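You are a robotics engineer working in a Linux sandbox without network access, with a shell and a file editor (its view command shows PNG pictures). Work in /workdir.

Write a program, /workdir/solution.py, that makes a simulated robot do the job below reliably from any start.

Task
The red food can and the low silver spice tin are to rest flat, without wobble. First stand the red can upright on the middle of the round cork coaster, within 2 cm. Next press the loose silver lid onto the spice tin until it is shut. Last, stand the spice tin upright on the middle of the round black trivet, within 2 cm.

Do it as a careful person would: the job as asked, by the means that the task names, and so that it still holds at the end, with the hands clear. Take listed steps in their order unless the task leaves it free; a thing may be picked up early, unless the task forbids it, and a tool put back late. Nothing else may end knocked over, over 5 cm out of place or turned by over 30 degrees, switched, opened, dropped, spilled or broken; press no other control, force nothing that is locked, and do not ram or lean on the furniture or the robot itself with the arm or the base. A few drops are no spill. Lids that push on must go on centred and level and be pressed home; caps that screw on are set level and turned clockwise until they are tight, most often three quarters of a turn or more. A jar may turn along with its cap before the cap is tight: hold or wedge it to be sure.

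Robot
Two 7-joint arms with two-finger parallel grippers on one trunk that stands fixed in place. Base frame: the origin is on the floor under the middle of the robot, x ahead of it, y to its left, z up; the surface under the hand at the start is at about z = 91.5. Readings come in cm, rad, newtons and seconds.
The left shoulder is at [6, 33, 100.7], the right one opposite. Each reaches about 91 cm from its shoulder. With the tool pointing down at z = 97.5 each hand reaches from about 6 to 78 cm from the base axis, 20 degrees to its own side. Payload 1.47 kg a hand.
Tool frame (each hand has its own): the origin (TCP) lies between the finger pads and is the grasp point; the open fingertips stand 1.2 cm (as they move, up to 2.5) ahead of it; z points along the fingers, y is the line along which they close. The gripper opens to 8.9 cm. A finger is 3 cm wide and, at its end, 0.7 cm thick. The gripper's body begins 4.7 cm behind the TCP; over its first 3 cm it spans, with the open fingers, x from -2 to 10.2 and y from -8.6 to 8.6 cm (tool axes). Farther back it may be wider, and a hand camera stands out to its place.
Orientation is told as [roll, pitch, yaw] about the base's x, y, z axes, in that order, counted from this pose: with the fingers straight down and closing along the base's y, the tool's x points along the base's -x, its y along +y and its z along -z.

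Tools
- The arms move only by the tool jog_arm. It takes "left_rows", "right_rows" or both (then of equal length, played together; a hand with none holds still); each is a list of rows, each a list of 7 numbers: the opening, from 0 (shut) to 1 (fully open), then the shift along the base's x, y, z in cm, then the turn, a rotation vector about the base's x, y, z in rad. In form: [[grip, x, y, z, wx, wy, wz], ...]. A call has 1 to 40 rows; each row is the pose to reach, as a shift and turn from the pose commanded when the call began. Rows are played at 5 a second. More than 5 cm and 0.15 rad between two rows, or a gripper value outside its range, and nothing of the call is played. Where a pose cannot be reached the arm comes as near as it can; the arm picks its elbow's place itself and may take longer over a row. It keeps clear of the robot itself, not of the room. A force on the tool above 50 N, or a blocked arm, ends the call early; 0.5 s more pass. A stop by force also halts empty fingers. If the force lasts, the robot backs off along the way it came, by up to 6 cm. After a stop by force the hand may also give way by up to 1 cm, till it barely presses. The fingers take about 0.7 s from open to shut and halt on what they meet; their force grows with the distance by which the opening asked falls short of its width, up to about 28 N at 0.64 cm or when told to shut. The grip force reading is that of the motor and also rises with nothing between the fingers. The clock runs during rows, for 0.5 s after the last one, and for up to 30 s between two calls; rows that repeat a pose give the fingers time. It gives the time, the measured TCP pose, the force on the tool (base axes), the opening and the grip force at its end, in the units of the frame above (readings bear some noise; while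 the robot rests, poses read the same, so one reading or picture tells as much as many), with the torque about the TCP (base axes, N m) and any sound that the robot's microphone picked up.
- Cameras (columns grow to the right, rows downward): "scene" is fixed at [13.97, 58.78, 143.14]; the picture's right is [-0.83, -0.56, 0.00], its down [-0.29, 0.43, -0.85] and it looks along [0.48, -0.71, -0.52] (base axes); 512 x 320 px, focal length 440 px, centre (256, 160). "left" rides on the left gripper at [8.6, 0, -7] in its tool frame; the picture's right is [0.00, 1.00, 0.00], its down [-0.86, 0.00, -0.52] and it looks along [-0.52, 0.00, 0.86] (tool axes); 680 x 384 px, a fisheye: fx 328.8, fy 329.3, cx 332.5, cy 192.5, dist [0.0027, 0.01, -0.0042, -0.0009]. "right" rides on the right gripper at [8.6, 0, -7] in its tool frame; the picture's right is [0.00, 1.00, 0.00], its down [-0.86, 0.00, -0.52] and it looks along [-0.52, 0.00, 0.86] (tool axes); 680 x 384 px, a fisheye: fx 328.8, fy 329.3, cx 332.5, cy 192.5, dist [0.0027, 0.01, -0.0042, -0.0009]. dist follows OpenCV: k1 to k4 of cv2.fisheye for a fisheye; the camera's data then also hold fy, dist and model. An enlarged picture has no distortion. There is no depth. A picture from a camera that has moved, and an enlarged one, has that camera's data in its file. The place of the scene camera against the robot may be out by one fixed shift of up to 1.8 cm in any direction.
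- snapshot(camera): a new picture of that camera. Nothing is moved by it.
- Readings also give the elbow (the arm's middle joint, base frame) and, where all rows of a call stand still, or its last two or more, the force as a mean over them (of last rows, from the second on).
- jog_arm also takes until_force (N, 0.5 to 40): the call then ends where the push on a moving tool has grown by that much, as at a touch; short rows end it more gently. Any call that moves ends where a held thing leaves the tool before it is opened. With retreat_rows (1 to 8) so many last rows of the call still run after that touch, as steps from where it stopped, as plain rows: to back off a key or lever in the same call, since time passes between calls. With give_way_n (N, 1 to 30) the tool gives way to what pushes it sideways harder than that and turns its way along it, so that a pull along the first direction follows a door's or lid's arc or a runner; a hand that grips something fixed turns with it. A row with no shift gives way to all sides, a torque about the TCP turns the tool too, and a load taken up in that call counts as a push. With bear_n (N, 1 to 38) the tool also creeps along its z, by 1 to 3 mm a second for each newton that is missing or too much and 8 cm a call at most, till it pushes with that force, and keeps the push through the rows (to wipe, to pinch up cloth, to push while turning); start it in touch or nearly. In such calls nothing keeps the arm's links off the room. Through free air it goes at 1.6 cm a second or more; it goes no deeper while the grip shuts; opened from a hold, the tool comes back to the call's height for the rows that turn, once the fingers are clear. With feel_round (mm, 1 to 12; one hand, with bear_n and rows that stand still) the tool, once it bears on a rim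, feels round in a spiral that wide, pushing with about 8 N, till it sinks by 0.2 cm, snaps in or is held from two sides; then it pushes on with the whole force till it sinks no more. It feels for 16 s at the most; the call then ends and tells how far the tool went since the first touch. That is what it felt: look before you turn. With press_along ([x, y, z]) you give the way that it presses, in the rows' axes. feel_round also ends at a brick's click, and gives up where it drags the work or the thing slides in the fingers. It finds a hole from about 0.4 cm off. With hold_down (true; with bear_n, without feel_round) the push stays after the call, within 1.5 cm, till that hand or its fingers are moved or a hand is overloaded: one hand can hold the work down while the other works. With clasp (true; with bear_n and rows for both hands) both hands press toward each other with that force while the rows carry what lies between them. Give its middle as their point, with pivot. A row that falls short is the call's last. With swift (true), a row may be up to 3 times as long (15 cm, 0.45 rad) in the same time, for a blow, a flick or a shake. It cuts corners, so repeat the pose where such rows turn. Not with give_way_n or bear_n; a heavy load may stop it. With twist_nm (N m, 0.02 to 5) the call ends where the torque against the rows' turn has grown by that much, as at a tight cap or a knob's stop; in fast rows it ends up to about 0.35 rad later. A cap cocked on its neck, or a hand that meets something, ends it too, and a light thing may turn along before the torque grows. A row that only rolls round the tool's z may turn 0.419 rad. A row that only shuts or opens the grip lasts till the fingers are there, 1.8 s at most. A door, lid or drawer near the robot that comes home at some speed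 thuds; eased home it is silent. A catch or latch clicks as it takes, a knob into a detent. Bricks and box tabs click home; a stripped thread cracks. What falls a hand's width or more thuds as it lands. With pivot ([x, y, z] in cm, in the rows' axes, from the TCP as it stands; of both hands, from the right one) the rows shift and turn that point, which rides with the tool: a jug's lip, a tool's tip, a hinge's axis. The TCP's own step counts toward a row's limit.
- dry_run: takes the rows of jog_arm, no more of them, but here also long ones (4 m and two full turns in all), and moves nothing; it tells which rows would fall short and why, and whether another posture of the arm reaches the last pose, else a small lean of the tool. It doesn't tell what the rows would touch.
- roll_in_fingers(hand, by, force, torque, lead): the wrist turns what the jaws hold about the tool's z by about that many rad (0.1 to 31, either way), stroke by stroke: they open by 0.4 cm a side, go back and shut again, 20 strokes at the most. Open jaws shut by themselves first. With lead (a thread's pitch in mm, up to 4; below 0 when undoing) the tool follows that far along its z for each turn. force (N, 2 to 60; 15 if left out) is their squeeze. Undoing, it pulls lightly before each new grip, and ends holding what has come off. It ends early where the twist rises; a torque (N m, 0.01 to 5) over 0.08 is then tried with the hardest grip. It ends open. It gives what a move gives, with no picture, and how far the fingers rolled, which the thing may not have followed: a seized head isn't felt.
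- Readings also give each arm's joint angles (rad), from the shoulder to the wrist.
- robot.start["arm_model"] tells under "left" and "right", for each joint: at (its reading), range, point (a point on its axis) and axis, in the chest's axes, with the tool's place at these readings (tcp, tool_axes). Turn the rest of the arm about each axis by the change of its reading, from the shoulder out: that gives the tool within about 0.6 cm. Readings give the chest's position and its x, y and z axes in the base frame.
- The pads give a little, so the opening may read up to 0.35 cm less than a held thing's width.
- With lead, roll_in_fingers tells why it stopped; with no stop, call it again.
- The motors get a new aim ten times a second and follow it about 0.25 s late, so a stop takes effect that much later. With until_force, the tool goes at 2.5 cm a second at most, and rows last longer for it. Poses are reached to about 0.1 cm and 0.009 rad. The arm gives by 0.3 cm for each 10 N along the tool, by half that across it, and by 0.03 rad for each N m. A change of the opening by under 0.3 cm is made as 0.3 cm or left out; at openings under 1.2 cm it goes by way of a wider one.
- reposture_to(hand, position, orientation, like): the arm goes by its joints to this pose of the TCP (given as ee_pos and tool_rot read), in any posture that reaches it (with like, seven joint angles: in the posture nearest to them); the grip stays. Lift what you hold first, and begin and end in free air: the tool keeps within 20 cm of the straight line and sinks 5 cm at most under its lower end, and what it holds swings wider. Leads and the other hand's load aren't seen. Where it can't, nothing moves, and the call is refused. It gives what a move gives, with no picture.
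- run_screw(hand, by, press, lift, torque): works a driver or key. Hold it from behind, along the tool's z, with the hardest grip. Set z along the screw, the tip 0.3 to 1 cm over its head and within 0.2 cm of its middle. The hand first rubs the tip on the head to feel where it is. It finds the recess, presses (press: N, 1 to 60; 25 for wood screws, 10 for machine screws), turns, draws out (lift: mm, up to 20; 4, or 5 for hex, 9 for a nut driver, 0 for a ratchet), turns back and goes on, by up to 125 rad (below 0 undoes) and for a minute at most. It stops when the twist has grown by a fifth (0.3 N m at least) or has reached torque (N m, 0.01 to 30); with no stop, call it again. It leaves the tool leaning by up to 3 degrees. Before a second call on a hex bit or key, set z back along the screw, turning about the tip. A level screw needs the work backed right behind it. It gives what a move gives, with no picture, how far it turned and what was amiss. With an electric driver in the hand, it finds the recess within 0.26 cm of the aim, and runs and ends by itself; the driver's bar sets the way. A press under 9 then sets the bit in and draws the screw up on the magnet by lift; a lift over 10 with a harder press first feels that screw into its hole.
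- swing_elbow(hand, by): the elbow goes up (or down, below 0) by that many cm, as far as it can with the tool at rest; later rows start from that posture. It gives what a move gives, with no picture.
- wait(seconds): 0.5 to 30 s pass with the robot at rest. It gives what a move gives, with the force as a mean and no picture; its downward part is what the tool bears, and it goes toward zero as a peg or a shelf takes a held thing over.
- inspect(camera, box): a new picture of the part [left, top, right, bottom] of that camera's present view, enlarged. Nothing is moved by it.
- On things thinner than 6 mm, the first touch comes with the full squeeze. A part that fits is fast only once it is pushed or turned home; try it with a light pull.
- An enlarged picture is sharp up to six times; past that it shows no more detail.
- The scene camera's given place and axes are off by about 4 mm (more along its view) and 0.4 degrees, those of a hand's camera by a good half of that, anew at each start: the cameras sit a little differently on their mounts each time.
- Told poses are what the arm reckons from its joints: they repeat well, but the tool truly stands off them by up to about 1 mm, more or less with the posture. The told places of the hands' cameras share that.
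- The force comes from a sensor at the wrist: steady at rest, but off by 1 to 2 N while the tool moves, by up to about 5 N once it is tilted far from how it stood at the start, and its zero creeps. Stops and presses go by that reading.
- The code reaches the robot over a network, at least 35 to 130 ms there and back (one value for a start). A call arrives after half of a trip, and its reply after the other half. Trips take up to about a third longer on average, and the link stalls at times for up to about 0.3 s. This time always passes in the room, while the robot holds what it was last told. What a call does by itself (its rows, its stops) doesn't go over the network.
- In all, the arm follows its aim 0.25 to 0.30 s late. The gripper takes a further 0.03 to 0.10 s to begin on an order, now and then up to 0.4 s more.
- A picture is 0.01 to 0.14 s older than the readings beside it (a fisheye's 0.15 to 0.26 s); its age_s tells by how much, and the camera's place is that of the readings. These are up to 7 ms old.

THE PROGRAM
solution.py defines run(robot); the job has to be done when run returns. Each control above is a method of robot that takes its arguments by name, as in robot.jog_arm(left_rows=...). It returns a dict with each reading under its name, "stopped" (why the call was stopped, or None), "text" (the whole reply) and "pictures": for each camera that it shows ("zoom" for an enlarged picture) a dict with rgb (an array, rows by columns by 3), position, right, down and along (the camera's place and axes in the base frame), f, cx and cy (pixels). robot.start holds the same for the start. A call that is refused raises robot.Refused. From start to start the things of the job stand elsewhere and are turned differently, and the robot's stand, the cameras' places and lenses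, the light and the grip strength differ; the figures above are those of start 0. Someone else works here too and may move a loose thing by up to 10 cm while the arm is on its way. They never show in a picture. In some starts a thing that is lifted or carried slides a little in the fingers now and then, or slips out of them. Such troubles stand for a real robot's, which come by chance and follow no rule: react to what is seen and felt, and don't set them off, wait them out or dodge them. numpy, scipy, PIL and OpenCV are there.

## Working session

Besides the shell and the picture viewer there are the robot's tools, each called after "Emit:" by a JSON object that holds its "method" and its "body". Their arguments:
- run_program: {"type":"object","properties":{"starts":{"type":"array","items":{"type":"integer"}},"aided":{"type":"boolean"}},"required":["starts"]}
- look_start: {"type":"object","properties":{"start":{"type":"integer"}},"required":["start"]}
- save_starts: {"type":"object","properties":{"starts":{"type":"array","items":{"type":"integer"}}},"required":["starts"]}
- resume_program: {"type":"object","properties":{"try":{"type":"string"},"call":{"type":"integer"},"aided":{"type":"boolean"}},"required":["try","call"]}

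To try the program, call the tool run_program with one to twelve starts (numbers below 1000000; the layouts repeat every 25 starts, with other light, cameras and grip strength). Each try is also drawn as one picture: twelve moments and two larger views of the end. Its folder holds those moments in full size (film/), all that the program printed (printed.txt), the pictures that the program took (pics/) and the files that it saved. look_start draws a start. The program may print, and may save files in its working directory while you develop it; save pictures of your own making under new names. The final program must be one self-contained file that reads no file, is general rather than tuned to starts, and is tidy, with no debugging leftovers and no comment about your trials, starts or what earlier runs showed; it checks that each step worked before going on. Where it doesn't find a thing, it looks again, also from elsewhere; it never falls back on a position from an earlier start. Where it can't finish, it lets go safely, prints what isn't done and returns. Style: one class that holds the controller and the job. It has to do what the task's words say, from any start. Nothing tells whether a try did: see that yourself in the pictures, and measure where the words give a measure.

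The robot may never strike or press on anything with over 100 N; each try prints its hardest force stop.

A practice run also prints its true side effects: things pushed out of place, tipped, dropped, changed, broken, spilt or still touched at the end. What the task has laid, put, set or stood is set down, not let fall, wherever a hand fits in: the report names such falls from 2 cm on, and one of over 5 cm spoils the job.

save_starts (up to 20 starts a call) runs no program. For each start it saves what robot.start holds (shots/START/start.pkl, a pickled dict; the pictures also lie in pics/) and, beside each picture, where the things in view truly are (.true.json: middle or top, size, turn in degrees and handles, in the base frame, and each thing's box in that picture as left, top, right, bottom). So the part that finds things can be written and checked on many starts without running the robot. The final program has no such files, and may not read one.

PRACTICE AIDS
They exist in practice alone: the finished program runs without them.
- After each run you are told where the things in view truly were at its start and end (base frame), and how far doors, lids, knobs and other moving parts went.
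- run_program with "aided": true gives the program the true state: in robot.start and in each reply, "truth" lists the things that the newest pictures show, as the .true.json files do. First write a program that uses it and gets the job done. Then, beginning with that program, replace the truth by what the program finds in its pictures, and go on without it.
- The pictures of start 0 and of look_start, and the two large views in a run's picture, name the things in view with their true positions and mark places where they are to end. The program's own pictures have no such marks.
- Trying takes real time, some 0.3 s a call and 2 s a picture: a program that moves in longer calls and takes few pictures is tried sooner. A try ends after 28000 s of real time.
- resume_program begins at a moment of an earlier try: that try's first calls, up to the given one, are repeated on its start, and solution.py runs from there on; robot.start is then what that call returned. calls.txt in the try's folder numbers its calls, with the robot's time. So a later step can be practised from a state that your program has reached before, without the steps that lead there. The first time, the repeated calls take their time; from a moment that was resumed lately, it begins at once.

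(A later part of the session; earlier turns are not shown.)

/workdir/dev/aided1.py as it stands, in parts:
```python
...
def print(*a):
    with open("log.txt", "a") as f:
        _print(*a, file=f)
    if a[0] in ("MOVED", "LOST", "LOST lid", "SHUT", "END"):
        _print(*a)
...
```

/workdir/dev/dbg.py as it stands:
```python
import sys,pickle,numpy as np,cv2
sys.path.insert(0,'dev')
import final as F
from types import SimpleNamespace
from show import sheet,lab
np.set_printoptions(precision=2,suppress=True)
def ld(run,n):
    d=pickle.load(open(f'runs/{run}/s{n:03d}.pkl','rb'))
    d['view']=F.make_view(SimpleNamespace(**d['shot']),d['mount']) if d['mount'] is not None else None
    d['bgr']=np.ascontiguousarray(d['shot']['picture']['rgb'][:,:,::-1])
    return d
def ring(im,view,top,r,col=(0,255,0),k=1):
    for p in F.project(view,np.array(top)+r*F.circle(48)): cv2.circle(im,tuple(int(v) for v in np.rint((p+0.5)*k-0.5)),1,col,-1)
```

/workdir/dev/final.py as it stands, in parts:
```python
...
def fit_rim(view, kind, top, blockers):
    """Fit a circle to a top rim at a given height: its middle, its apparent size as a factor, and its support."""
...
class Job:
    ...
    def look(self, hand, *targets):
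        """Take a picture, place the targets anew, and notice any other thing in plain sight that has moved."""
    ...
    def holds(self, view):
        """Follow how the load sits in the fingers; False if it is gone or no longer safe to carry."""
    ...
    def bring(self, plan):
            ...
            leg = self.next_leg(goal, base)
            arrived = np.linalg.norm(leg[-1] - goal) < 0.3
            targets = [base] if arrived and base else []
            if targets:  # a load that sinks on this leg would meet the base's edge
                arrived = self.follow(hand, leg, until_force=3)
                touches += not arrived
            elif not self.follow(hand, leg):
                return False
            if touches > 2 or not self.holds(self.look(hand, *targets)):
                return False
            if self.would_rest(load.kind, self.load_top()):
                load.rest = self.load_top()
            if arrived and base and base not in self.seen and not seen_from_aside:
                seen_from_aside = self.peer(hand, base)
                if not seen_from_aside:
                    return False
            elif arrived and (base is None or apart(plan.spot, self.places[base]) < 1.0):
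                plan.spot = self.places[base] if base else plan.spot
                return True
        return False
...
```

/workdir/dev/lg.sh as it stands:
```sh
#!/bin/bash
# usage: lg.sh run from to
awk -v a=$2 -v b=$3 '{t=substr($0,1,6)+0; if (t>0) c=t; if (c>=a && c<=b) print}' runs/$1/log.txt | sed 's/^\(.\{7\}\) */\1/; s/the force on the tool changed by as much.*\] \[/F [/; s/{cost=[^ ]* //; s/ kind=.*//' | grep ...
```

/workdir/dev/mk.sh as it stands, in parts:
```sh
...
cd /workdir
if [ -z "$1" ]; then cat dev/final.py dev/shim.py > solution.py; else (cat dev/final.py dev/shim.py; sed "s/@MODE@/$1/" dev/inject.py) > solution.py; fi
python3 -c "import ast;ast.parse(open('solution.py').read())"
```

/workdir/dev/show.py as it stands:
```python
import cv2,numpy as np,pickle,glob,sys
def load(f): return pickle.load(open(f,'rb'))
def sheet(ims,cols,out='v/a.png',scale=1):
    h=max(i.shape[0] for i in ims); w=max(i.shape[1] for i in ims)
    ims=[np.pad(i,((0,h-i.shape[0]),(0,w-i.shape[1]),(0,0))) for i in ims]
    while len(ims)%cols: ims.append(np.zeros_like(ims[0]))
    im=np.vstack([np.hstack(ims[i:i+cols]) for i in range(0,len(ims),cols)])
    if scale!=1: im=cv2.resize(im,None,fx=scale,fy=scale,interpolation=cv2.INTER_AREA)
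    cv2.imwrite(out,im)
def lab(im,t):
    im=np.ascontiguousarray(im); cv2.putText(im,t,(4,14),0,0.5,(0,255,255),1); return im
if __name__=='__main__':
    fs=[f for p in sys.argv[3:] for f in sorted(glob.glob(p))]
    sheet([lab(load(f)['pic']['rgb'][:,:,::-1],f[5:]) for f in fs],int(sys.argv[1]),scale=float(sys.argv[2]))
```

Emit:
{"method": "run_program", "body": {"starts": [400,401,402,403,404,405,406,407,408,409,410,411]}}

```text
start 400: the program ran to its end; ended at 224 s after 151 calls; force stops 0; side effects: none; picture: runs/019_start400/film.png
truly, at the start (base frame, cm): can of tomatoes middle [54.0, 17.7, 97.8], turned -90.0 degrees; cork coaster middle [53.0, 20.0, 91.9], turned -90.0 degrees; spice tin middle [65.0, 16.4, 93.8], turned 138.0 degrees; trivet middle [51.3, -42.9, 92.4], turned -160.0 degrees; spice tin lid middle [64.0, 3.0, 92.1], turned -90.0 degrees
truly, at the end (base frame, cm): can of tomatoes middle [53.0, 20.1, 97.8], turned -90.0 degrees; cork coaster middle [53.0, 20.0, 91.9], turned -90.0 degrees; spice tin middle [51.8, -42.9, 95.6], turned 105.0 degrees; trivet middle [51.3, -42.9, 92.4], turned -160.0 degrees; spice tin lid middle [51.8, -43.0, 97.6], turned -130.0 degrees
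truly, parts that move: linen drawer slides from 0 (shut) to 360 (open) mm: 0 at the start, 0 to 0 on the way, 0 at the end; utensil drawer slides from 0 (shut) to 360 (open) mm: 0 at the start, 0 to 0 on the way, 0 at the end; cookbook cover turns from 0 (shut) to 175 (open) degrees: 0 at the start, 0 to 0 on the way, 0 at the end
Done.

start 401: the program ran to its end; ended at 194 s after 140 calls; force stops 0; side effects: none; picture: runs/019_start401/film.png
truly, at the start (base frame, cm): can of tomatoes middle [49.0, 17.7, 97.8], turned -90.0 degrees; cork coaster middle [48.0, 20.0, 91.9], turned -90.0 degrees; spice tin middle [56.7, -12.6, 93.8], turned 37.0 degrees; trivet middle [57.1, -38.0, 92.4], turned -15.0 degrees; spice tin lid middle [59.0, 3.0, 92.1], turned -90.0 degrees; empty ramekin middle [72.1, 13.7, 94.1], turned -90.0 degrees; linen drawer middle [54.3, -20.8, 78.4], slid to 0.0 (shut 0.0, open 36.0)
truly, at the end (base frame, cm): can of tomatoes middle [48.1, 20.0, 97.8], turned -87.0 degrees; cork coaster middle [48.0, 20.0, 91.9], turned -90.0 degrees; spice tin middle [57.5, -38.0, 95.6], turned 9.0 degrees; trivet middle [57.1, -38.0, 92.4], turned -15.0 degrees; spice tin lid middle [57.5, -38.0, 97.6], turned -101.0 degrees
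truly, parts that move: linen drawer slides from 0 (shut) to 360 (open) mm: 0 at the start, 0 to 0 on the way, 0 at the end; utensil drawer slides from 0 (shut) to 360 (open) mm: 0 at the start, 0 to 0 on the way, 0 at the end; cookbook cover turns from 0 (shut) to 175 (open) degrees: 0 at the start, 0 to 0 on the way, 0 at the end
Done.

start 402: the program ran to its end; ended at 227 s after 166 calls; force stops 0; side effects: none; picture: runs/019_start402/film.png
truly, at the start (base frame, cm): can of tomatoes middle [49.0, 27.7, 97.8], turned -90.0 degrees; cork coaster middle [48.0, 30.0, 91.9], turned -90.0 degrees; spice tin middle [72.5, 9.2, 93.8], turned -155.0 degrees; trivet middle [50.8, -18.4, 92.4], turned 11.0 degrees; spice tin lid middle [59.0, 13.0, 92.1], turned -90.0 degrees
truly, at the end (base frame, cm): can of tomatoes middle [48.3, 30.2, 97.8], turned -87.0 degrees; cork coaster middle [48.0, 30.0, 91.9], turned -90.0 degrees; spice tin middle [51.0, -18.7, 95.6], turned -162.0 degrees; trivet middle [50.8, -18.4, 92.4], turned 11.0 degrees; spice tin lid middle [51.0, -18.8, 97.6], turned -106.0 degrees
truly, parts that move: utensil drawer slides from 0 (shut) to 360 (open) mm: 0 at the start, 0 to 0 on the way, 0 at the end; cookbook cover turns from 0 (shut) to 175 (open) degrees: 0 at the start, 0 to 0 on the way, 0 at the end; first chapters of the cookbook turns from 0 (shut) to 165 (open) degrees: 0 at the start, 0 to 0 on the way, 0 at the end; linen drawer slides from 0 (shut) to 360 (open) mm: 0 at the start, 0 to 0 on the way, 0 at the end
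Done.

start 403: the program ran to its end; ended at 262 s after 200 calls; force stops 0; side effects: none; picture: runs/019_start403/film.png
truly, at the start (base frame, cm): can of tomatoes middle [54.0, 22.7, 97.8], turned -90.0 degrees; cork coaster middle [53.0, 25.0, 91.9], turned -90.0 degrees; spice tin middle [77.7, -0.9, 93.8], turned -1.0 degrees; trivet middle [50.4, -23.2, 92.4], turned -125.0 degrees; spice tin lid middle [64.0, 8.0, 92.1], turned -90.0 degrees
truly, at the end (base frame, cm): can of tomatoes middle [53.0, 25.0, 97.8], turned -89.0 degrees; cork coaster middle [53.0, 25.0, 91.9], turned -90.0 degrees; spice tin middle [50.8, -23.2, 95.6], turned -29.0 degrees; trivet middle [50.4, -23.2, 92.4], turned -125.0 degrees; spice tin lid middle [50.8, -23.3, 97.6], turned 129.0 degrees
truly, parts that move: utensil drawer slides from 0 (shut) to 360 (open) mm: 0 at the start, 0 to 0 on the way, 0 at the end; linen drawer slides from 0 (shut) to 360 (open) mm: 0 at the start, 0 to 0 on the way, 0 at the end
Done.

start 404: the program ran to its end; ended at 201 s after 146 calls; force stops 0; side effects: none; picture: runs/019_start404/film.png
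truly, at the start (base frame, cm): can of tomatoes middle [54.0, 22.7, 97.8], turned -90.0 degrees; cork coaster middle [53.0, 25.0, 91.9], turned -90.0 degrees; spice tin middle [65.7, 18.6, 93.8], turned 85.0 degrees; trivet middle [63.0, -41.8, 92.4], turned -97.0 degrees; spice tin lid middle [64.0, 8.0, 92.1], turned -90.0 degrees; linen drawer middle [59.3, -15.8, 78.4], slid to 0.0 (shut 0.0, open 36.0)
truly, at the end (base frame, cm): can of tomatoes middle [53.3, 25.0, 97.8], turned -90.0 degrees; cork coaster middle [53.0, 25.0, 91.9], turned -90.0 degrees; spice tin middle [63.2, -41.5, 95.6], turned 66.0 degrees; trivet middle [63.0, -41.8, 92.4], turned -97.0 degrees; spice tin lid middle [63.2, -41.6, 97.6], turned -50.0 degrees
truly, parts that move: linen drawer slides from 0 (shut) to 360 (open) mm: 0 at the start, 0 to 0 on the way, 0 at the end; utensil drawer slides from 0 (shut) to 360 (open) mm: 0 at the start, 0 to 0 on the way, 0 at the end; cookbook cover turns from 0 (shut) to 175 (open) degrees: 0 at the start, 0 to 0 on the way, 0 at the end
Done.

start 405: the program ran to its end; ended at 227 s after 170 calls; force stops 0; side effects: none; picture: runs/019_start405/film.png
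truly, at the start (base frame, cm): can of tomatoes middle [49.0, 27.7, 97.8], turned -90.0 degrees; cork coaster middle [48.0, 30.0, 91.9], turned -90.0 degrees; spice tin middle [70.4, 8.6, 93.8], turned -65.0 degrees; trivet middle [43.8, -20.4, 92.4], turned 73.0 degrees; spice tin lid middle [59.0, 13.0, 92.1], turned -90.0 degrees; linen drawer middle [54.3, -10.8, 78.4], slid to 0.0 (shut 0.0, open 36.0); empty ramekin middle [73.0, -10.0, 94.1], turned -90.0 degrees; teaspoon middle [75.9, -20.7, 95.5], turned 56.0 degrees; mustard ramekin middle [74.4, -22.7, 94.1], turned -90.0 degrees
truly, at the end (base frame, cm): can of tomatoes middle [48.2, 30.0, 97.8], turned -86.0 degrees; cork coaster middle [48.0, 30.0, 91.9], turned -90.0 degrees; spice tin middle [44.3, -20.5, 95.6], turned -91.0 degrees; trivet middle [43.8, -20.4, 92.4], turned 73.0 degrees; spice tin lid middle [44.3, -20.5, 97.6], turned -97.0 degrees
truly, parts that move: linen drawer slides from 0 (shut) to 360 (open) mm: 0 at the start, 0 to 0 on the way, 0 at the end; utensil drawer slides from 0 (shut) to 360 (open) mm: 0 at the start, 0 to 0 on the way, 0 at the end; cookbook cover turns from 0 (shut) to 175 (open) degrees: 0 at the start, 0 to 0 on the way, 0 at the end; first chapters of the cookbook turns from 0 (shut) to 165 (open) degrees: 0 at the start, 0 to 0 on the way, 0 at the end
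Done.

start 406: the program ran to its end; ended at 276 s after 208 calls; force stops 0; side effects: none; picture: runs/019_start406/film.png
truly, at the start (base frame, cm): can of tomatoes middle [49.0, 27.7, 97.8], turned -90.0 degrees; cork coaster middle [48.0, 30.0, 91.9], turned -90.0 degrees; spice tin middle [71.4, 10.9, 93.8], turned 140.0 degrees; trivet middle [52.9, -22.2, 92.4], turned 133.0 degrees; spice tin lid middle [59.0, 13.0, 92.1], turned -90.0 degrees; empty ramekin middle [73.0, -10.0, 94.1], turned -90.0 degrees; linen drawer middle [54.3, -10.8, 78.4], slid to 0.0 (shut 0.0, open 36.0)
truly, at the end (base frame, cm): can of tomatoes middle [48.3, 30.0, 97.8], turned -87.0 degrees; cork coaster middle [48.0, 30.0, 91.9], turned -90.0 degrees; spice tin middle [53.2, -22.2, 95.6], turned 145.0 degrees; trivet middle [52.9, -22.2, 92.4], turned 133.0 degrees; spice tin lid middle [53.2, -22.3, 97.6], turned -110.0 degrees
truly, parts that move: linen drawer slides from 0 (shut) to 360 (open) mm: 0 at the start, 0 to 0 on the way, 0 at the end; utensil drawer slides from 0 (shut) to 360 (open) mm: 0 at the start, 0 to 0 on the way, 0 at the end; cookbook cover turns from 0 (shut) to 175 (open) degrees: 0 at the start, 0 to 0 on the way, 0 at the end; first chapters of the cookbook turns from 0 (shut) to 165 (open) degrees: 0 at the start, 0 to 0 on the way, 0 at the end
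Done.

start 407: the program ran to its end; ended at 238 s after 168 calls; force stops 0; side effects: none; picture: runs/019_start407/film.png
truly, at the start (base frame, cm): can of tomatoes middle [54.0, 22.7, 97.8], turned -90.0 degrees; cork coaster middle [53.0, 25.0, 91.9], turned -90.0 degrees; spice tin middle [62.7, -7.5, 93.8], turned -38.0 degrees; trivet middle [52.6, -35.8, 92.4], turned 107.0 degrees; spice tin lid middle [64.0, 8.0, 92.1], turned -90.0 degrees
truly, at the end (base frame, cm): can of tomatoes middle [53.3, 25.1, 97.8], turned -88.0 degrees; cork coaster middle [53.0, 25.0, 91.9], turned -90.0 degrees; spice tin middle [53.0, -35.7, 95.6], turned -67.0 degrees; trivet middle [52.6, -35.8, 92.4], turned 107.0 degrees; spice tin lid middle [53.0, -35.8, 97.6], turned -95.0 degrees
truly, parts that move: utensil drawer slides from 0 (shut) to 360 (open) mm: 0 at the start, 0 to 0 on the way, 0 at the end; linen drawer slides from 0 (shut) to 360 (open) mm: 0 at the start, 0 to 0 on the way, 0 at the end; cookbook cover turns from 0 (shut) to 175 (open) degrees: 0 at the start, 0 to 0 on the way, 0 at the end
Done.

start 408: the program ran to its end; ended at 195 s after 138 calls; force stops 0; side effects: none; picture: runs/019_start408/film.png
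truly, at the start (base frame, cm): can of tomatoes middle [22.1, 61.3, 97.8], turned -45.0 degrees; cork coaster middle [19.8, 62.2, 91.9], turned -45.0 degrees; spice tin middle [32.4, 50.9, 93.8], turned -144.0 degrees; trivet middle [57.4, 16.8, 92.4], turned 160.0 degrees
truly, at the end (base frame, cm): can of tomatoes middle [19.8, 62.2, 97.8], turned -39.0 degrees; cork coaster middle [19.8, 62.2, 91.9], turned -45.0 degrees; spice tin middle [57.8, 17.0, 95.6], turned 165.0 degrees; trivet middle [57.4, 16.8, 92.4], turned 160.0 degrees; spice tin lid middle [57.8, 17.0, 97.6], turned -98.0 degrees; empty ramekin middle [41.3, 74.8, 94.1], turned -45.0 degrees; empty ramekin middle [65.8, 51.6, 94.1], turned -45.0 degrees
truly, parts that move: linen drawer slides from 0 (shut) to 360 (open) mm: 0 at the start, 0 to 0 on the way, 0 at the end; utensil drawer slides from 0 (shut) to 360 (open) mm: 0 at the start, 0 to 0 on the way, 0 at the end; cookbook cover turns from 0 (shut) to 175 (open) degrees: 0 at the start, 0 to 0 on the way, 0 at the end
Done.

start 409: the program ran to its end; ended at 226 s after 167 calls; force stops 0; side effects: none; picture: runs/019_start409/film.png
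truly, at the start (base frame, cm): can of tomatoes middle [49.0, 17.7, 97.8], turned -90.0 degrees; cork coaster middle [48.0, 20.0, 91.9], turned -90.0 degrees; spice tin middle [75.5, 1.5, 93.8], turned 87.0 degrees; trivet middle [51.6, -30.8, 92.4], turned -46.0 degrees; spice tin lid middle [59.0, 3.0, 92.1], turned -90.0 degrees
truly, at the end (base frame, cm): can of tomatoes middle [48.4, 20.0, 97.8], turned -87.0 degrees; cork coaster middle [48.0, 20.0, 91.9], turned -90.0 degrees; spice tin middle [52.0, -30.7, 95.6], turned 44.0 degrees; trivet middle [51.6, -30.8, 92.4], turned -46.0 degrees; spice tin lid middle [52.0, -30.7, 97.6], turned -152.0 degrees
truly, parts that move: linen drawer slides from 0 (shut) to 360 (open) mm: 0 at the start, 0 to 0 on the way, 0 at the end; utensil drawer slides from 0 (shut) to 360 (open) mm: 0 at the start, 0 to 0 on the way, 0 at the end
Done.

start 410: the program ran to its end; ended at 195 s after 139 calls; force stops 0; side effects: none; picture: runs/019_start410/film.png
truly, at the start (base frame, cm): can of tomatoes middle [39.0, 17.7, 97.8], turned -90.0 degrees; cork coaster middle [38.0, 20.0, 91.9], turned -90.0 degrees; spice tin middle [62.8, -5.2, 93.8], turned -158.0 degrees; trivet middle [44.5, -16.8, 92.4], turned 174.0 degrees; spice tin lid middle [49.0, 3.0, 92.1], turned -90.0 degrees; empty ramekin middle [62.1, 13.7, 94.1], turned -90.0 degrees; empty ramekin middle [63.0, -20.0, 94.1], turned -90.0 degrees; teaspoon middle [65.9, -30.7, 95.5], turned 56.0 degrees; mustard ramekin middle [64.4, -32.7, 94.1], turned -90.0 degrees; linen drawer middle [44.3, -20.8, 78.4], slid to 0.0 (shut 0.0, open 36.0); honey ramekin middle [69.2, 24.4, 94.1], turned -90.0 degrees
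truly, at the end (base frame, cm): can of tomatoes middle [38.2, 20.0, 97.8], turned -86.0 degrees; cork coaster middle [38.0, 20.0, 91.9], turned -90.0 degrees; spice tin middle [44.7, -16.5, 95.6], turned -162.0 degrees; trivet middle [44.5, -16.8, 92.4], turned 174.0 degrees; spice tin lid middle [44.7, -16.5, 97.6], turned -148.0 degrees; cornbread middle [63.7, 44.2, 94.1]; cast-iron skillet middle [62.7, 52.7, 94.4], turned 97.0 degrees; teaspoon middle [65.9, -30.7, 95.5], turned 56.0 degrees; mustard ramekin middle [64.4, -32.7, 94.1], turned -90.0 degrees; utensil drawer middle [44.3, 30.7, 78.4], slid to 0.0 (shut 0.0, open 36.0)
truly, parts that move: linen drawer slides from 0 (shut) to 360 (open) mm: 0 at the start, 0 to 0 on the way, 0 at the end; cookbook cover turns from 0 (shut) to 175 (open) degrees: 0 at the start, 0 to 0 on the way, 0 at the end; first chapters of the cookbook turns from 0 (shut) to 165 (open) degrees: 0 at the start, 0 to 0 on the way, 0 at the end; utensil drawer slides from 0 (shut) to 360 (open) mm: 0 at the start, 0 to 0 on the way, 0 at the end
Done.

start 411: the program ran to its end; ended at 227 s after 166 calls; force stops 0; side effects: none; picture: runs/019_start411/film.png
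truly, at the start (base frame, cm): can of tomatoes middle [49.0, 27.7, 97.8], turned -90.0 degrees; cork coaster middle [48.0, 30.0, 91.9], turned -90.0 degrees; spice tin middle [70.8, 8.2, 93.8], turned -76.0 degrees; trivet middle [51.0, -28.1, 92.4], turned 162.0 degrees; spice tin lid middle [59.0, 13.0, 92.1], turned -90.0 degrees
truly, at the end (base frame, cm): can of tomatoes middle [48.0, 30.1, 97.8], turned -87.0 degrees; cork coaster middle [48.0, 30.0, 91.9], turned -90.0 degrees; spice tin middle [51.4, -28.0, 95.6], turned -93.0 degrees; trivet middle [51.0, -28.1, 92.4], turned 162.0 degrees; spice tin lid middle [51.4, -28.0, 97.6], turned -108.0 degrees
truly, parts that move: utensil drawer slides from 0 (shut) to 360 (open) mm: 0 at the start, 0 to 0 on the way, 0 at the end; cookbook cover turns from 0 (shut) to 175 (open) degrees: 0 at the start, 0 to 0 on the way, 0 at the end; first chapters of the cookbook turns from 0 (shut) to 165 (open) degrees: 0 at the start, 0 to 0 on the way, 0 at the end; linen drawer slides from 0 (shut) to 360 (open) mm: 0 at the start, 0 to 0 on the way, 0 at the end
Done.
```

```bash
cd /workdir && python3 dev/summ.py 019 | cut -c1-330; cat runs/019_start406/printed.txt; grep -h "^ *[0-9.]* *! " runs/019*/log.txt | grep -v "changed by as much" | cut -c1-160 | head -20
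```

```text
019_start400 survey 1 1 (0.43, 'can') picks 3 snap 1 seat [[97.02]] sink[can]0.48,0.63
019_start401 survey 1 1 (0.36, 'coaster') picks 3 snap 1 seat [[96.97]]
019_start402 survey 1 1 (0.39, 'can') picks 4 snap 1 seat [[96.94]]
019_start403 survey 1 1 (0.31, 'tin') picks 5 snap 1 seat [[97.13]] 129.8:holds=F 129.8:bring=F
019_start404 survey 1 1 (0.35, 'can') picks 3 snap 1 seat [[96.92]]
019_start405 survey 1 1 (0.38, 'coaster') picks 4 snap 1 seat [[96.63]] sink[can]2.24,0.73 sink[lidded tin]-0.56,0.22
019_start406 survey 1 1 (0.35, 'can') picks 6 snap 1 seat [[97.0]] sink[tin]2.16,0.70 90.0:holds=F 90.0:bring=F sink[tin]2.64,0.48 110.1:holds=F 110.1:bring=F sink[tin]1.68,0.59
019_start407 survey 1 1 (0.42, 'coaster') picks 4 snap 1 seat [[96.97]]
019_start408 survey 1 1 (0.4, 'coaster') picks 3 snap 1 seat [[96.85]]
019_start409 survey 1 1 (0.36, 'tin') picks 4 snap 1 seat [[96.97]]
019_start410 survey 1 1 (0.49, 'can') picks 3 snap 1 seat [[96.93]]
019_start411 survey 1 1 (0.36, 'can') picks 4 snap 1 seat [[97.0]] sink[lidded tin]0.56,0.19
Done.
 136.8   ! None snap [] [([64.98, 16.33, 98.77], 0.0)]
 128.5   ! None snap [] [([56.83, -12.59, 98.79], 0.0)]
 154.3   ! None snap [] [([58.69, -0.39, 98.8], 0.0)]
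 192.8   ! None snap [] [([56.76, -2.71, 98.77], 0.0)]
 119.7   ! None snap [] [([65.75, 18.57, 98.78], 0.0)]
 156.7   ! None snap [] [([59.16, 0.29, 98.81], 0.0)]
 202.2   ! None snap [] [([59.75, 0.18, 98.84], 0.0)]
 163.5   ! None snap [] [([57.57, -3.11, 98.77], 0.0)]
 125.1   ! None snap [] [([32.48, 50.95, 98.79], 0.0)]
 159.8   ! None snap [] [([64.14, -8.17, 98.79], 0.0)]
 129.1   ! None snap [] [([62.88, -5.1, 98.78], 0.0)]
 154.4   ! None snap [] [([58.75, 0.05, 98.75], 0.0)]
```

```bash
cd /workdir && dev/lg.sh 019_start403 115 165 | head -70; echo ------; dev/lg.sh 019_start405 120 150 | head -50
```

```text
 115.1 # 26 left [64.0, 8.01, 93.1, 3.26, 0.0] 8.38 [0.0, 0.1, 0.8]
 115.1 < look left = view {}
 115.1 < pick = True 
 115.1 > bring hand=left start=[63.8, 8.05, 93.15, 3.26, 0.0] end=[56.86, -2.33, 96.95, 2.53, 0.0]
 117.3 # 27 left [63.98, 8.06, 95.61, 3.26, 0.01] 8.38 [0.3, 0.2, 0.0]
 117.3 < look left = view {}
       . measure lid [63.97, 8.06, 95.21] = ([63.98, 8.08, 95.21],0.78)
 117.3 < holds view = True [-0.01, -0.01, 0.4]
 119.6 # 28 left [63.92, 7.99, 98.12, 3.26, 0.01] 8.38 [0.2, -0.2, -0.1]
 119.6 < look left = view {}
       . measure lid [63.92, 8.0, 97.72] = ([63.91, 8.0, 97.72],0.79)
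 119.6 < holds view = True [-0.01, -0.01, 0.4]
 121.7 # 29 left [63.93, 8.0, 98.7, 3.26, 0.01] 8.38 [0.2, -0.2, 0.0]
 121.7 < look left = view {}
       . measure lid [63.93, 8.01, 98.3] = ([63.92, 8.02, 98.3],0.78)
 121.7 < holds view = True [-0.01, -0.01, 0.4]
 124.0 # 30 left [61.26, 6.06, 98.69, 3.08, -0.0] 8.38 [0.3, -0.1, 0.1]
 124.0 < look left = view {}
       . measure lid [61.25, 6.07, 98.29] = ([61.27, 6.04, 98.29],0.95)
 124.0 < holds view = True [-0.0, -0.01, 0.4]
 129.8 # 31 left [53.2, 0.27, 98.72, 2.54, 0.0] 8.26 [0.1, 0.3, 0.1]
       . measure tin [57.46, -2.53, 97.9] = ([57.3, -2.1, 97.9],0.30)
       . measure tin [56.85, -2.05, 96.1] = ([56.83, -2.33, 96.1],0.98)
 129.8 < look left tin = view {tin:[56.83, -2.33, 96.1]}
       . measure lid [53.2, 0.27, 98.32] = ([52.32, 0.72, 98.32],0.62)
 129.8 < holds view = False [-0.0, -0.01, 0.4]
 129.8 < bring = False 
 129.8 > set_down
 138.2 ! stopped in row 25 (left hand): F [([61.24, 6.07, 93.19], 8.26)]
 138.2 > let_go 92.70
 142.8 # 32 left [61.21, 6.07, 106.0, 2.53, 0.01] 8.9 [-0.2, -0.1, 0.1]
       . measure lid [61.9, 5.68, 94.5] = ([61.22, 6.06, 92.7],0.97)
       . measure tin [58.03, -2.19, 97.9] = ([56.73, -2.58, 96.1],0.54)
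       . measure tin [56.83, -2.58, 96.1] = ([56.73, -2.57, 96.1],0.91)
 142.8 < look left lid = view {tin:[56.83, -2.33, 96.1] lid:[61.22, 6.06, 92.7]}
 142.8 > put_lid_on
 142.8 < plan lid [56.83, -2.33, 96.1] tin = hand=left start=[61.22, 6.06, 93.15, 3.73, 0.0] end=[56.83, -2.33, 96.95, 2.53, 0.0]
 142.8 > visit left [56.83, -2.33, 96.95, 2.53, 0.0] tin
 145.4 # 33 left [56.8, -2.26, 106.05, 2.53, -0.0] 8.9 [0.2, 0.0, -0.1]
       . measure tin [57.57, -2.85, 97.9] = ([57.88, -2.91, 97.9],0.36)
       . measure tin [56.83, -2.33, 96.1] = ([56.69, -2.52, 96.1],0.86)
       . measure lid [61.26, 4.93, 94.5] = ([61.16, 6.02, 92.7],1.00)
 145.4 < look left tin = view {tin:[56.69, -2.52, 96.1] lid:[61.22, 6.06, 92.7]}
 145.4 < visit = True 
 145.4 > pick hand=left start=[61.22, 6.06, 93.15, 3.73, 0.0] end=[56.83, -2.33, 96.95, 2.53, 0.0]
 145.4 > visit left [61.22, 6.06, 93.15, 3.73, 0.0] lid
 149.5 # 34 left [61.3, 6.01, 105.98, 3.73, 0.0] 8.9 [-0.1, -0.1, -0.1]
       . measure lid [61.67, 6.51, 94.5] = ([61.22, 6.08, 92.7],0.87)
       . measure tin [57.94, -1.34, 97.9] = ([56.67, -2.61, 96.1],0.84)
 149.5 < look left lid = view {tin:[56.69, -2.52, 96.1] lid:[61.22, 6.08, 92.7]}
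 149.5 < visit = True 
 152.9 # 35 left [61.2, 6.11, 95.67, 3.74, 0.0] 8.9 [0.2, 0.2, -0.2]
       . measure lid [61.22, 6.08, 92.7] = ([61.19, 6.08, 92.7],0.88)
 155.5 < reach_for left lid 3.73 0.00 = True 
 157.5 # 36 left [61.18, 6.0, 93.32, 3.73, 0.0] 8.45 [0.3, -1.0, 1.4]
 157.5 < look left = view {}
 157.5 < pick = True 
 157.5 > bring hand=left start=[61.22, 6.06, 93.15, 3.73, 0.0] end=[56.83, -2.33, 96.95, 2.53, 0.0]
 159.7 # 37 left [61.18, 6.02, 95.74, 3.73, 0.0] 8.45 [0.2, 0.0, 0.1]
 159.7 < look left = view {}
       . measure lid [61.23, 6.05, 95.12] = ([61.19, 6.05, 95.12],0.68)
 159.7 < holds view = True [0.04, -0.01, 0.62]
 162.0 # 38 left [61.17, 6.06, 98.28, 3.73, 0.0] 8.45 [0.3, 0.1, 0.1]
 162.0 < look left = view {}
       . measure lid [61.2, 6.09, 97.66] = ([61.17, 6.1, 97.66],0.78)
 162.0 < holds view = True [0.03, -0.02, 0.62]
 164.1 # 39 left [61.16, 6.05, 98.87, 3.73, 0.0] 8.45 [0.6, 0.0, -0.4]
 164.1 < look left = view {}
       . measure lid [61.18, 6.08, 98.25] = ([61.16, 6.07, 98.25],0.74)
 164.1 < holds view = True [0.03, -0.02, 0.62]
------
 121.9 # 28 left [59.02, 12.9, 95.53, 2.43, 0.0] 8.31 [0.0, -0.2, 0.0]
 121.9 < look left = view {}
       . measure lid [59.03, 12.89, 95.11] = ([58.98, 12.91, 95.11],0.82)
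 121.9 < holds view = True [-0.01, 0.01, 0.42]
 124.3 # 29 left [59.0, 12.94, 98.09, 2.43, 0.0] 8.31 [0.3, -0.5, 0.1]
 124.3 < look left = view {}
       . measure lid [58.98, 12.94, 97.67] = ([58.95, 12.95, 97.67],0.84)
 124.3 < holds view = True [-0.02, 0.02, 0.42]
 126.4 # 30 left [59.01, 12.93, 98.75, 2.43, 0.0] 8.31 [-0.1, -0.2, 0.1]
 126.4 < look left = view {}
       . measure lid [58.98, 12.93, 98.33] = ([58.96, 12.94, 98.33],0.87)
 126.4 < holds view = True [-0.03, 0.02, 0.42]
 128.8 # 31 left [57.75, 9.53, 98.74, 2.49, 0.0] 8.31 [0.0, -0.1, -0.2]
       . measure tin [60.24, 0.9, 97.9] = ([60.24, 0.51, 97.55],0.36)
       . measure tin [59.27, 0.15, 96.1] = ([59.08, 0.37, 96.1],0.82)
 128.8 < look left = view {tin:[59.02, 0.4, 96.1]}
       . measure lid [57.72, 9.53, 98.32] = ([57.69, 9.52, 98.32],0.85)
 128.8 < holds view = True [-0.03, 0.02, 0.42]
 134.2 # 32 left [55.26, 2.78, 98.69, 2.59, -0.0] 8.25 [-0.1, -0.4, 0.3]
       . measure tin [59.67, 0.18, 97.9] = ([59.2, 0.59, 97.19],0.31)
       . measure tin [59.02, 0.65, 96.1] = ([59.02, 0.44, 96.1],0.92)
 134.2 < look left tin = view {tin:[59.02, 0.44, 96.1]}
       . measure lid [55.22, 2.78, 98.27] = ([55.06, 2.86, 98.27],0.81)
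 134.2 < holds view = True [-0.06, 0.03, 0.42]
 134.2 < bring = True 
 134.2 > seat_lid left
 141.2 ! stopped in row 13 (left hand): F [([59.14, 0.33, 96.63], 8.25)]
 141.2 < seat_lid = True 
 141.2 > let_go 96.50
 145.6 # 33 left [59.12, 0.33, 106.0, 2.59, -0.0] 8.87 [-0.3, -0.2, 0.1]
       . measure lid [58.24, 0.68, 94.5] = ([59.55, 0.09, 97.06],0.20)
       . measure lid [57.45, 1.16, 92.7] = ([59.2, 0.23, 96.61],0.57)
       . measure lid [58.85, -6.4, 94.5] = ([57.29, -5.96, 93.79],0.12)
       . measure lid [58.12, -6.61, 92.7] = ([57.42, -6.26, 92.7],0.23)
       . measure lid [49.0, 12.16, 94.5] = ([49.55, 11.66, 94.5],0.19)
       . measure lid [47.31, 13.76, 92.7] = ([49.52, 11.74, 94.5],0.17)
       . measure lid [50.42, 9.55, 94.5] = ([50.04, 10.21, 94.5],0.14)
       . measure lid [48.87, 10.89, 92.7] = ([50.0, 10.25, 94.5],0.17)
 145.6 < look left lid = view {trivet:[44.0, -20.5, 93.3]}
       . measure lidded tin [59.87, -0.31, 98.2] = ([60.31, -0.29, 98.2],0.34)
       . measure lidded tin [59.08, 0.17, 96.4] = ([59.09, 0.32, 96.4],0.96)
 145.6 > press_lid
 145.6 < plan lidded tin [59.09, 0.32, 91.5] = hand=left start=[59.09, 0.32, 93.9, 2.59, 0.0] end=[59.09, 0.32, 93.9, 2.59, 0.0]
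 145.6 > visit left [59.09, 0.32, 93.9, 2.59, 0.0] lidded tin
 148.1 # 34 left [59.11, 0.33, 106.0, 2.59, 0.0] 8.87 [0.0, -0.2, 0.1]
       . measure lidded tin [59.91, -0.13, 98.2] = ([60.29, -0.29, 98.2],0.35)
       . measure lidded tin [59.14, 0.37, 96.4] = ([59.09, 0.31, 96.4],0.94)
 148.1 < look left lidded tin = view {lidded tin:[59.09, 0.31, 96.4] trivet:[44.0, -20.5, 93.3]}
 148.1 < visit = True 
```

```bash
cd /workdir && cat > dev/t12.py <<'E'
from dbg import *
ims=[]
for n,tops in ((30,[[61.25,6.07,98.29],[61.27,6.04,98.29]]),(31,[[53.2,0.27,98.32],[52.32,0.72,98.32]])):
    d=ld('019_start403',n); im=cv2.resize(d['bgr'],None,fx=2,fy=2,interpolation=cv2.INTER_CUBIC)
    ring(im,d['view'],tops[0],4.06,(0,255,0),2); ring(im,d['view'],tops[1],4.06,(0,0,255),2)
    ims.append(im[150:768,330:1030])
    t=np.array(tops[0])
    for _ in range(3):
        t,s,sup=F.fit_rim(d['view'],'lid',t,{}); print(n,t,round(s,3),round(sup,2))
cv2.imwrite('v/lid403.png',np.hstack(ims))
E
PYTHONPATH=dev python3 dev/t12.py
```

```text
Traceback (most recent call last):
  File "/workdir/dev/t12.py", line 1, in <module>
    from dbg import *
  File "/workdir/dev/dbg.py", line 1, in <module>
    import sys,pickle,numpy as np,cv2
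ModuleNotFoundError: No module named 'cv2'
```

View /workdir/v/lid403.png

```text
The path /workdir/v/lid403.png does not exist. Please provide a valid path.
```

```bash
cd /workdir && python3 dev/t12.py
```

```text
30 [61.27  6.04 98.29] 1.0 0.95
30 [61.27  6.03 98.29] 1.0 0.95
30 [61.27  6.03 98.29] 1.0 0.95
31 [52.86  0.41 98.32] 1.018 0.35
31 [52.35  0.7  98.32] 0.995 0.6
31 [52.35  0.71 98.32] 0.993 0.62
```

View /workdir/v/lid403.png

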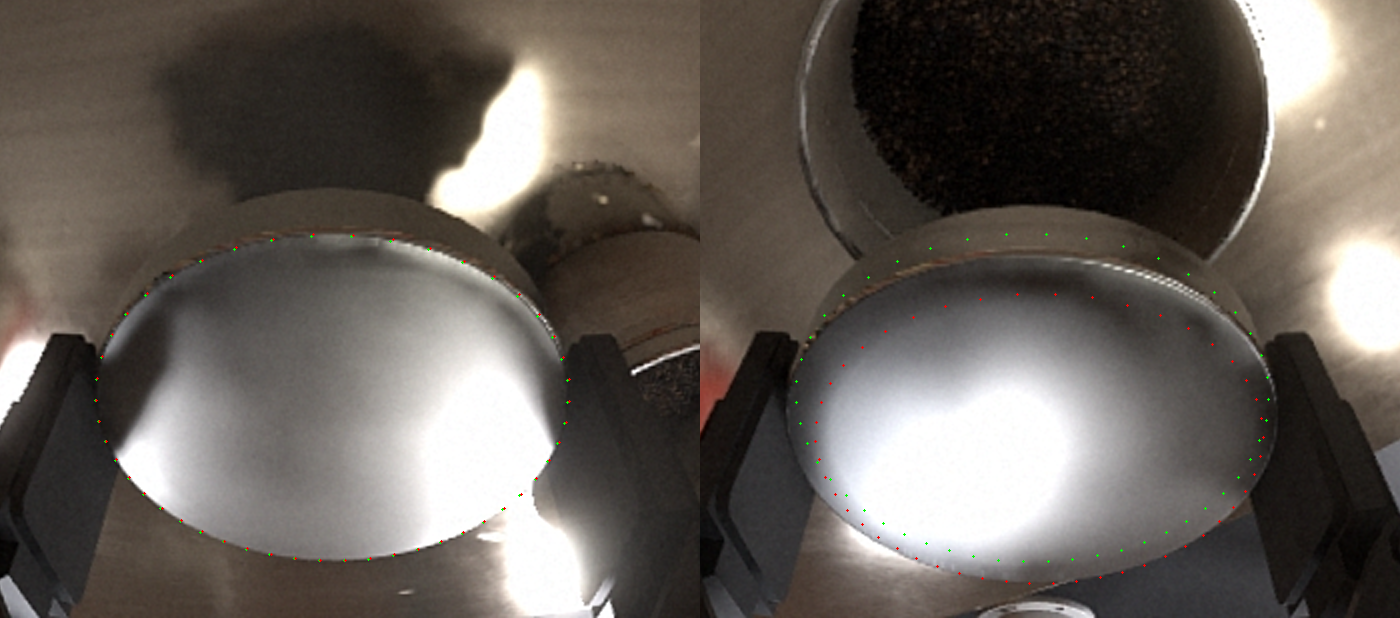

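```bash
cd /workdir && python3 - <<'E'
s=open('dev/final.py').read()
a="""            if touches > 2 or not self.holds(self.look(hand, *targets)):
                return False
"""
assert s.count(a)==1
s=s.replace(a,"""            if touches > 2 or not self.holds(self.look(hand, *targets)):
                self.setbacks += 1
                return False
""")
open('dev/final.py','w').write(s)
E
cp dev/final.py solution.py && python3 -c "import ast;ast.parse(open('solution.py').read())" && wc -l solution.py && grep -n "open(\|pickle\|truth\|print(\|import " solution.py; grep -n "#" solution.py | cut -c1-170
```

```text
1060 solution.py
9:from types import SimpleNamespace
11:import cv2
12:import numpy as np
13:from scipy.ndimage import gaussian_filter, gaussian_filter1d, maximum_filter
14:from scipy.optimize import least_squares
15:from scipy.spatial import ConvexHull
16:from scipy.spatial.transform import Rotation
1050:            print(f"The job was broken off: {refusal}")
1056:        print("Not done: " + "; ".join(undone) + "." if undone else "Done.")
26:RECESS = {"can": 0.4, "trivet": 0.5}  # how far below the top its edges lie on average
29:SEATED = 5.0  # top of the loose lid above the tin's foot
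30:RIM_BIAS = 0.06  # the tin's rim looks this much farther from the camera than the lid's
32:# The hand in its tool frame: camera, fingers (y counts from the pad's face) and outline.
38:FINGER_EDGES = (  # from, to, outward direction, samples
53:# Poses around a shoulder: (distance, bearing toward the hand's own side, height above the counter, lean).
57:HOVER = COUNTER + 14.5  # empty fingers pass over all the things at this height
58:ASIDE = 4.5  # the held lid waits this far from the tin, so that the camera sees both
229:    if kind == "tin":  # only where the look goes down to the spice
240:    if kind == "can":  # rings around its middle
242:    elif kind == "coaster":  # the colour of cork
244:    elif kind == "tin":  # dark, and grainy without a direction
246:    elif kind == "trivet":  # colourless parallel bars
248:    elif kind in ("lid", "lidded tin"):  # smooth silver
282:        if kind == "tin":  # a bright line
284:        else:  # a step from bright to dark
389:        self.places = {}  # where each thing was last seen
390:        self.seen = set()  # the things that the latest picture confirmed
392:        self.doubts = []  # (kind, place) where a close look showed no such thing
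393:        self.setbacks = 0  # each one varies the next grasp
394:        self.misses = 0  # each time the lid stays on the rim varies the next aim
396:        self.askew = False  # the lid lies neither flat nor properly on the tin
400:    # Reach and room
544:    # Moving
606:    # Looking
684:            for z in self.heights(kind)[::-1]:  # highest first: an inner ring of a top can pass for a lower rim
735:    # Handling
838:            if targets:  # a load that sinks on this leg would meet the base's edge
891:                self.shut = apart(seated, self.places["tin"]) > 4  # the tin has come along with its lid
903:    # The job
980:        for _ in range(2):  # the aim lies below the tool after a press, so the first rise falls short
```

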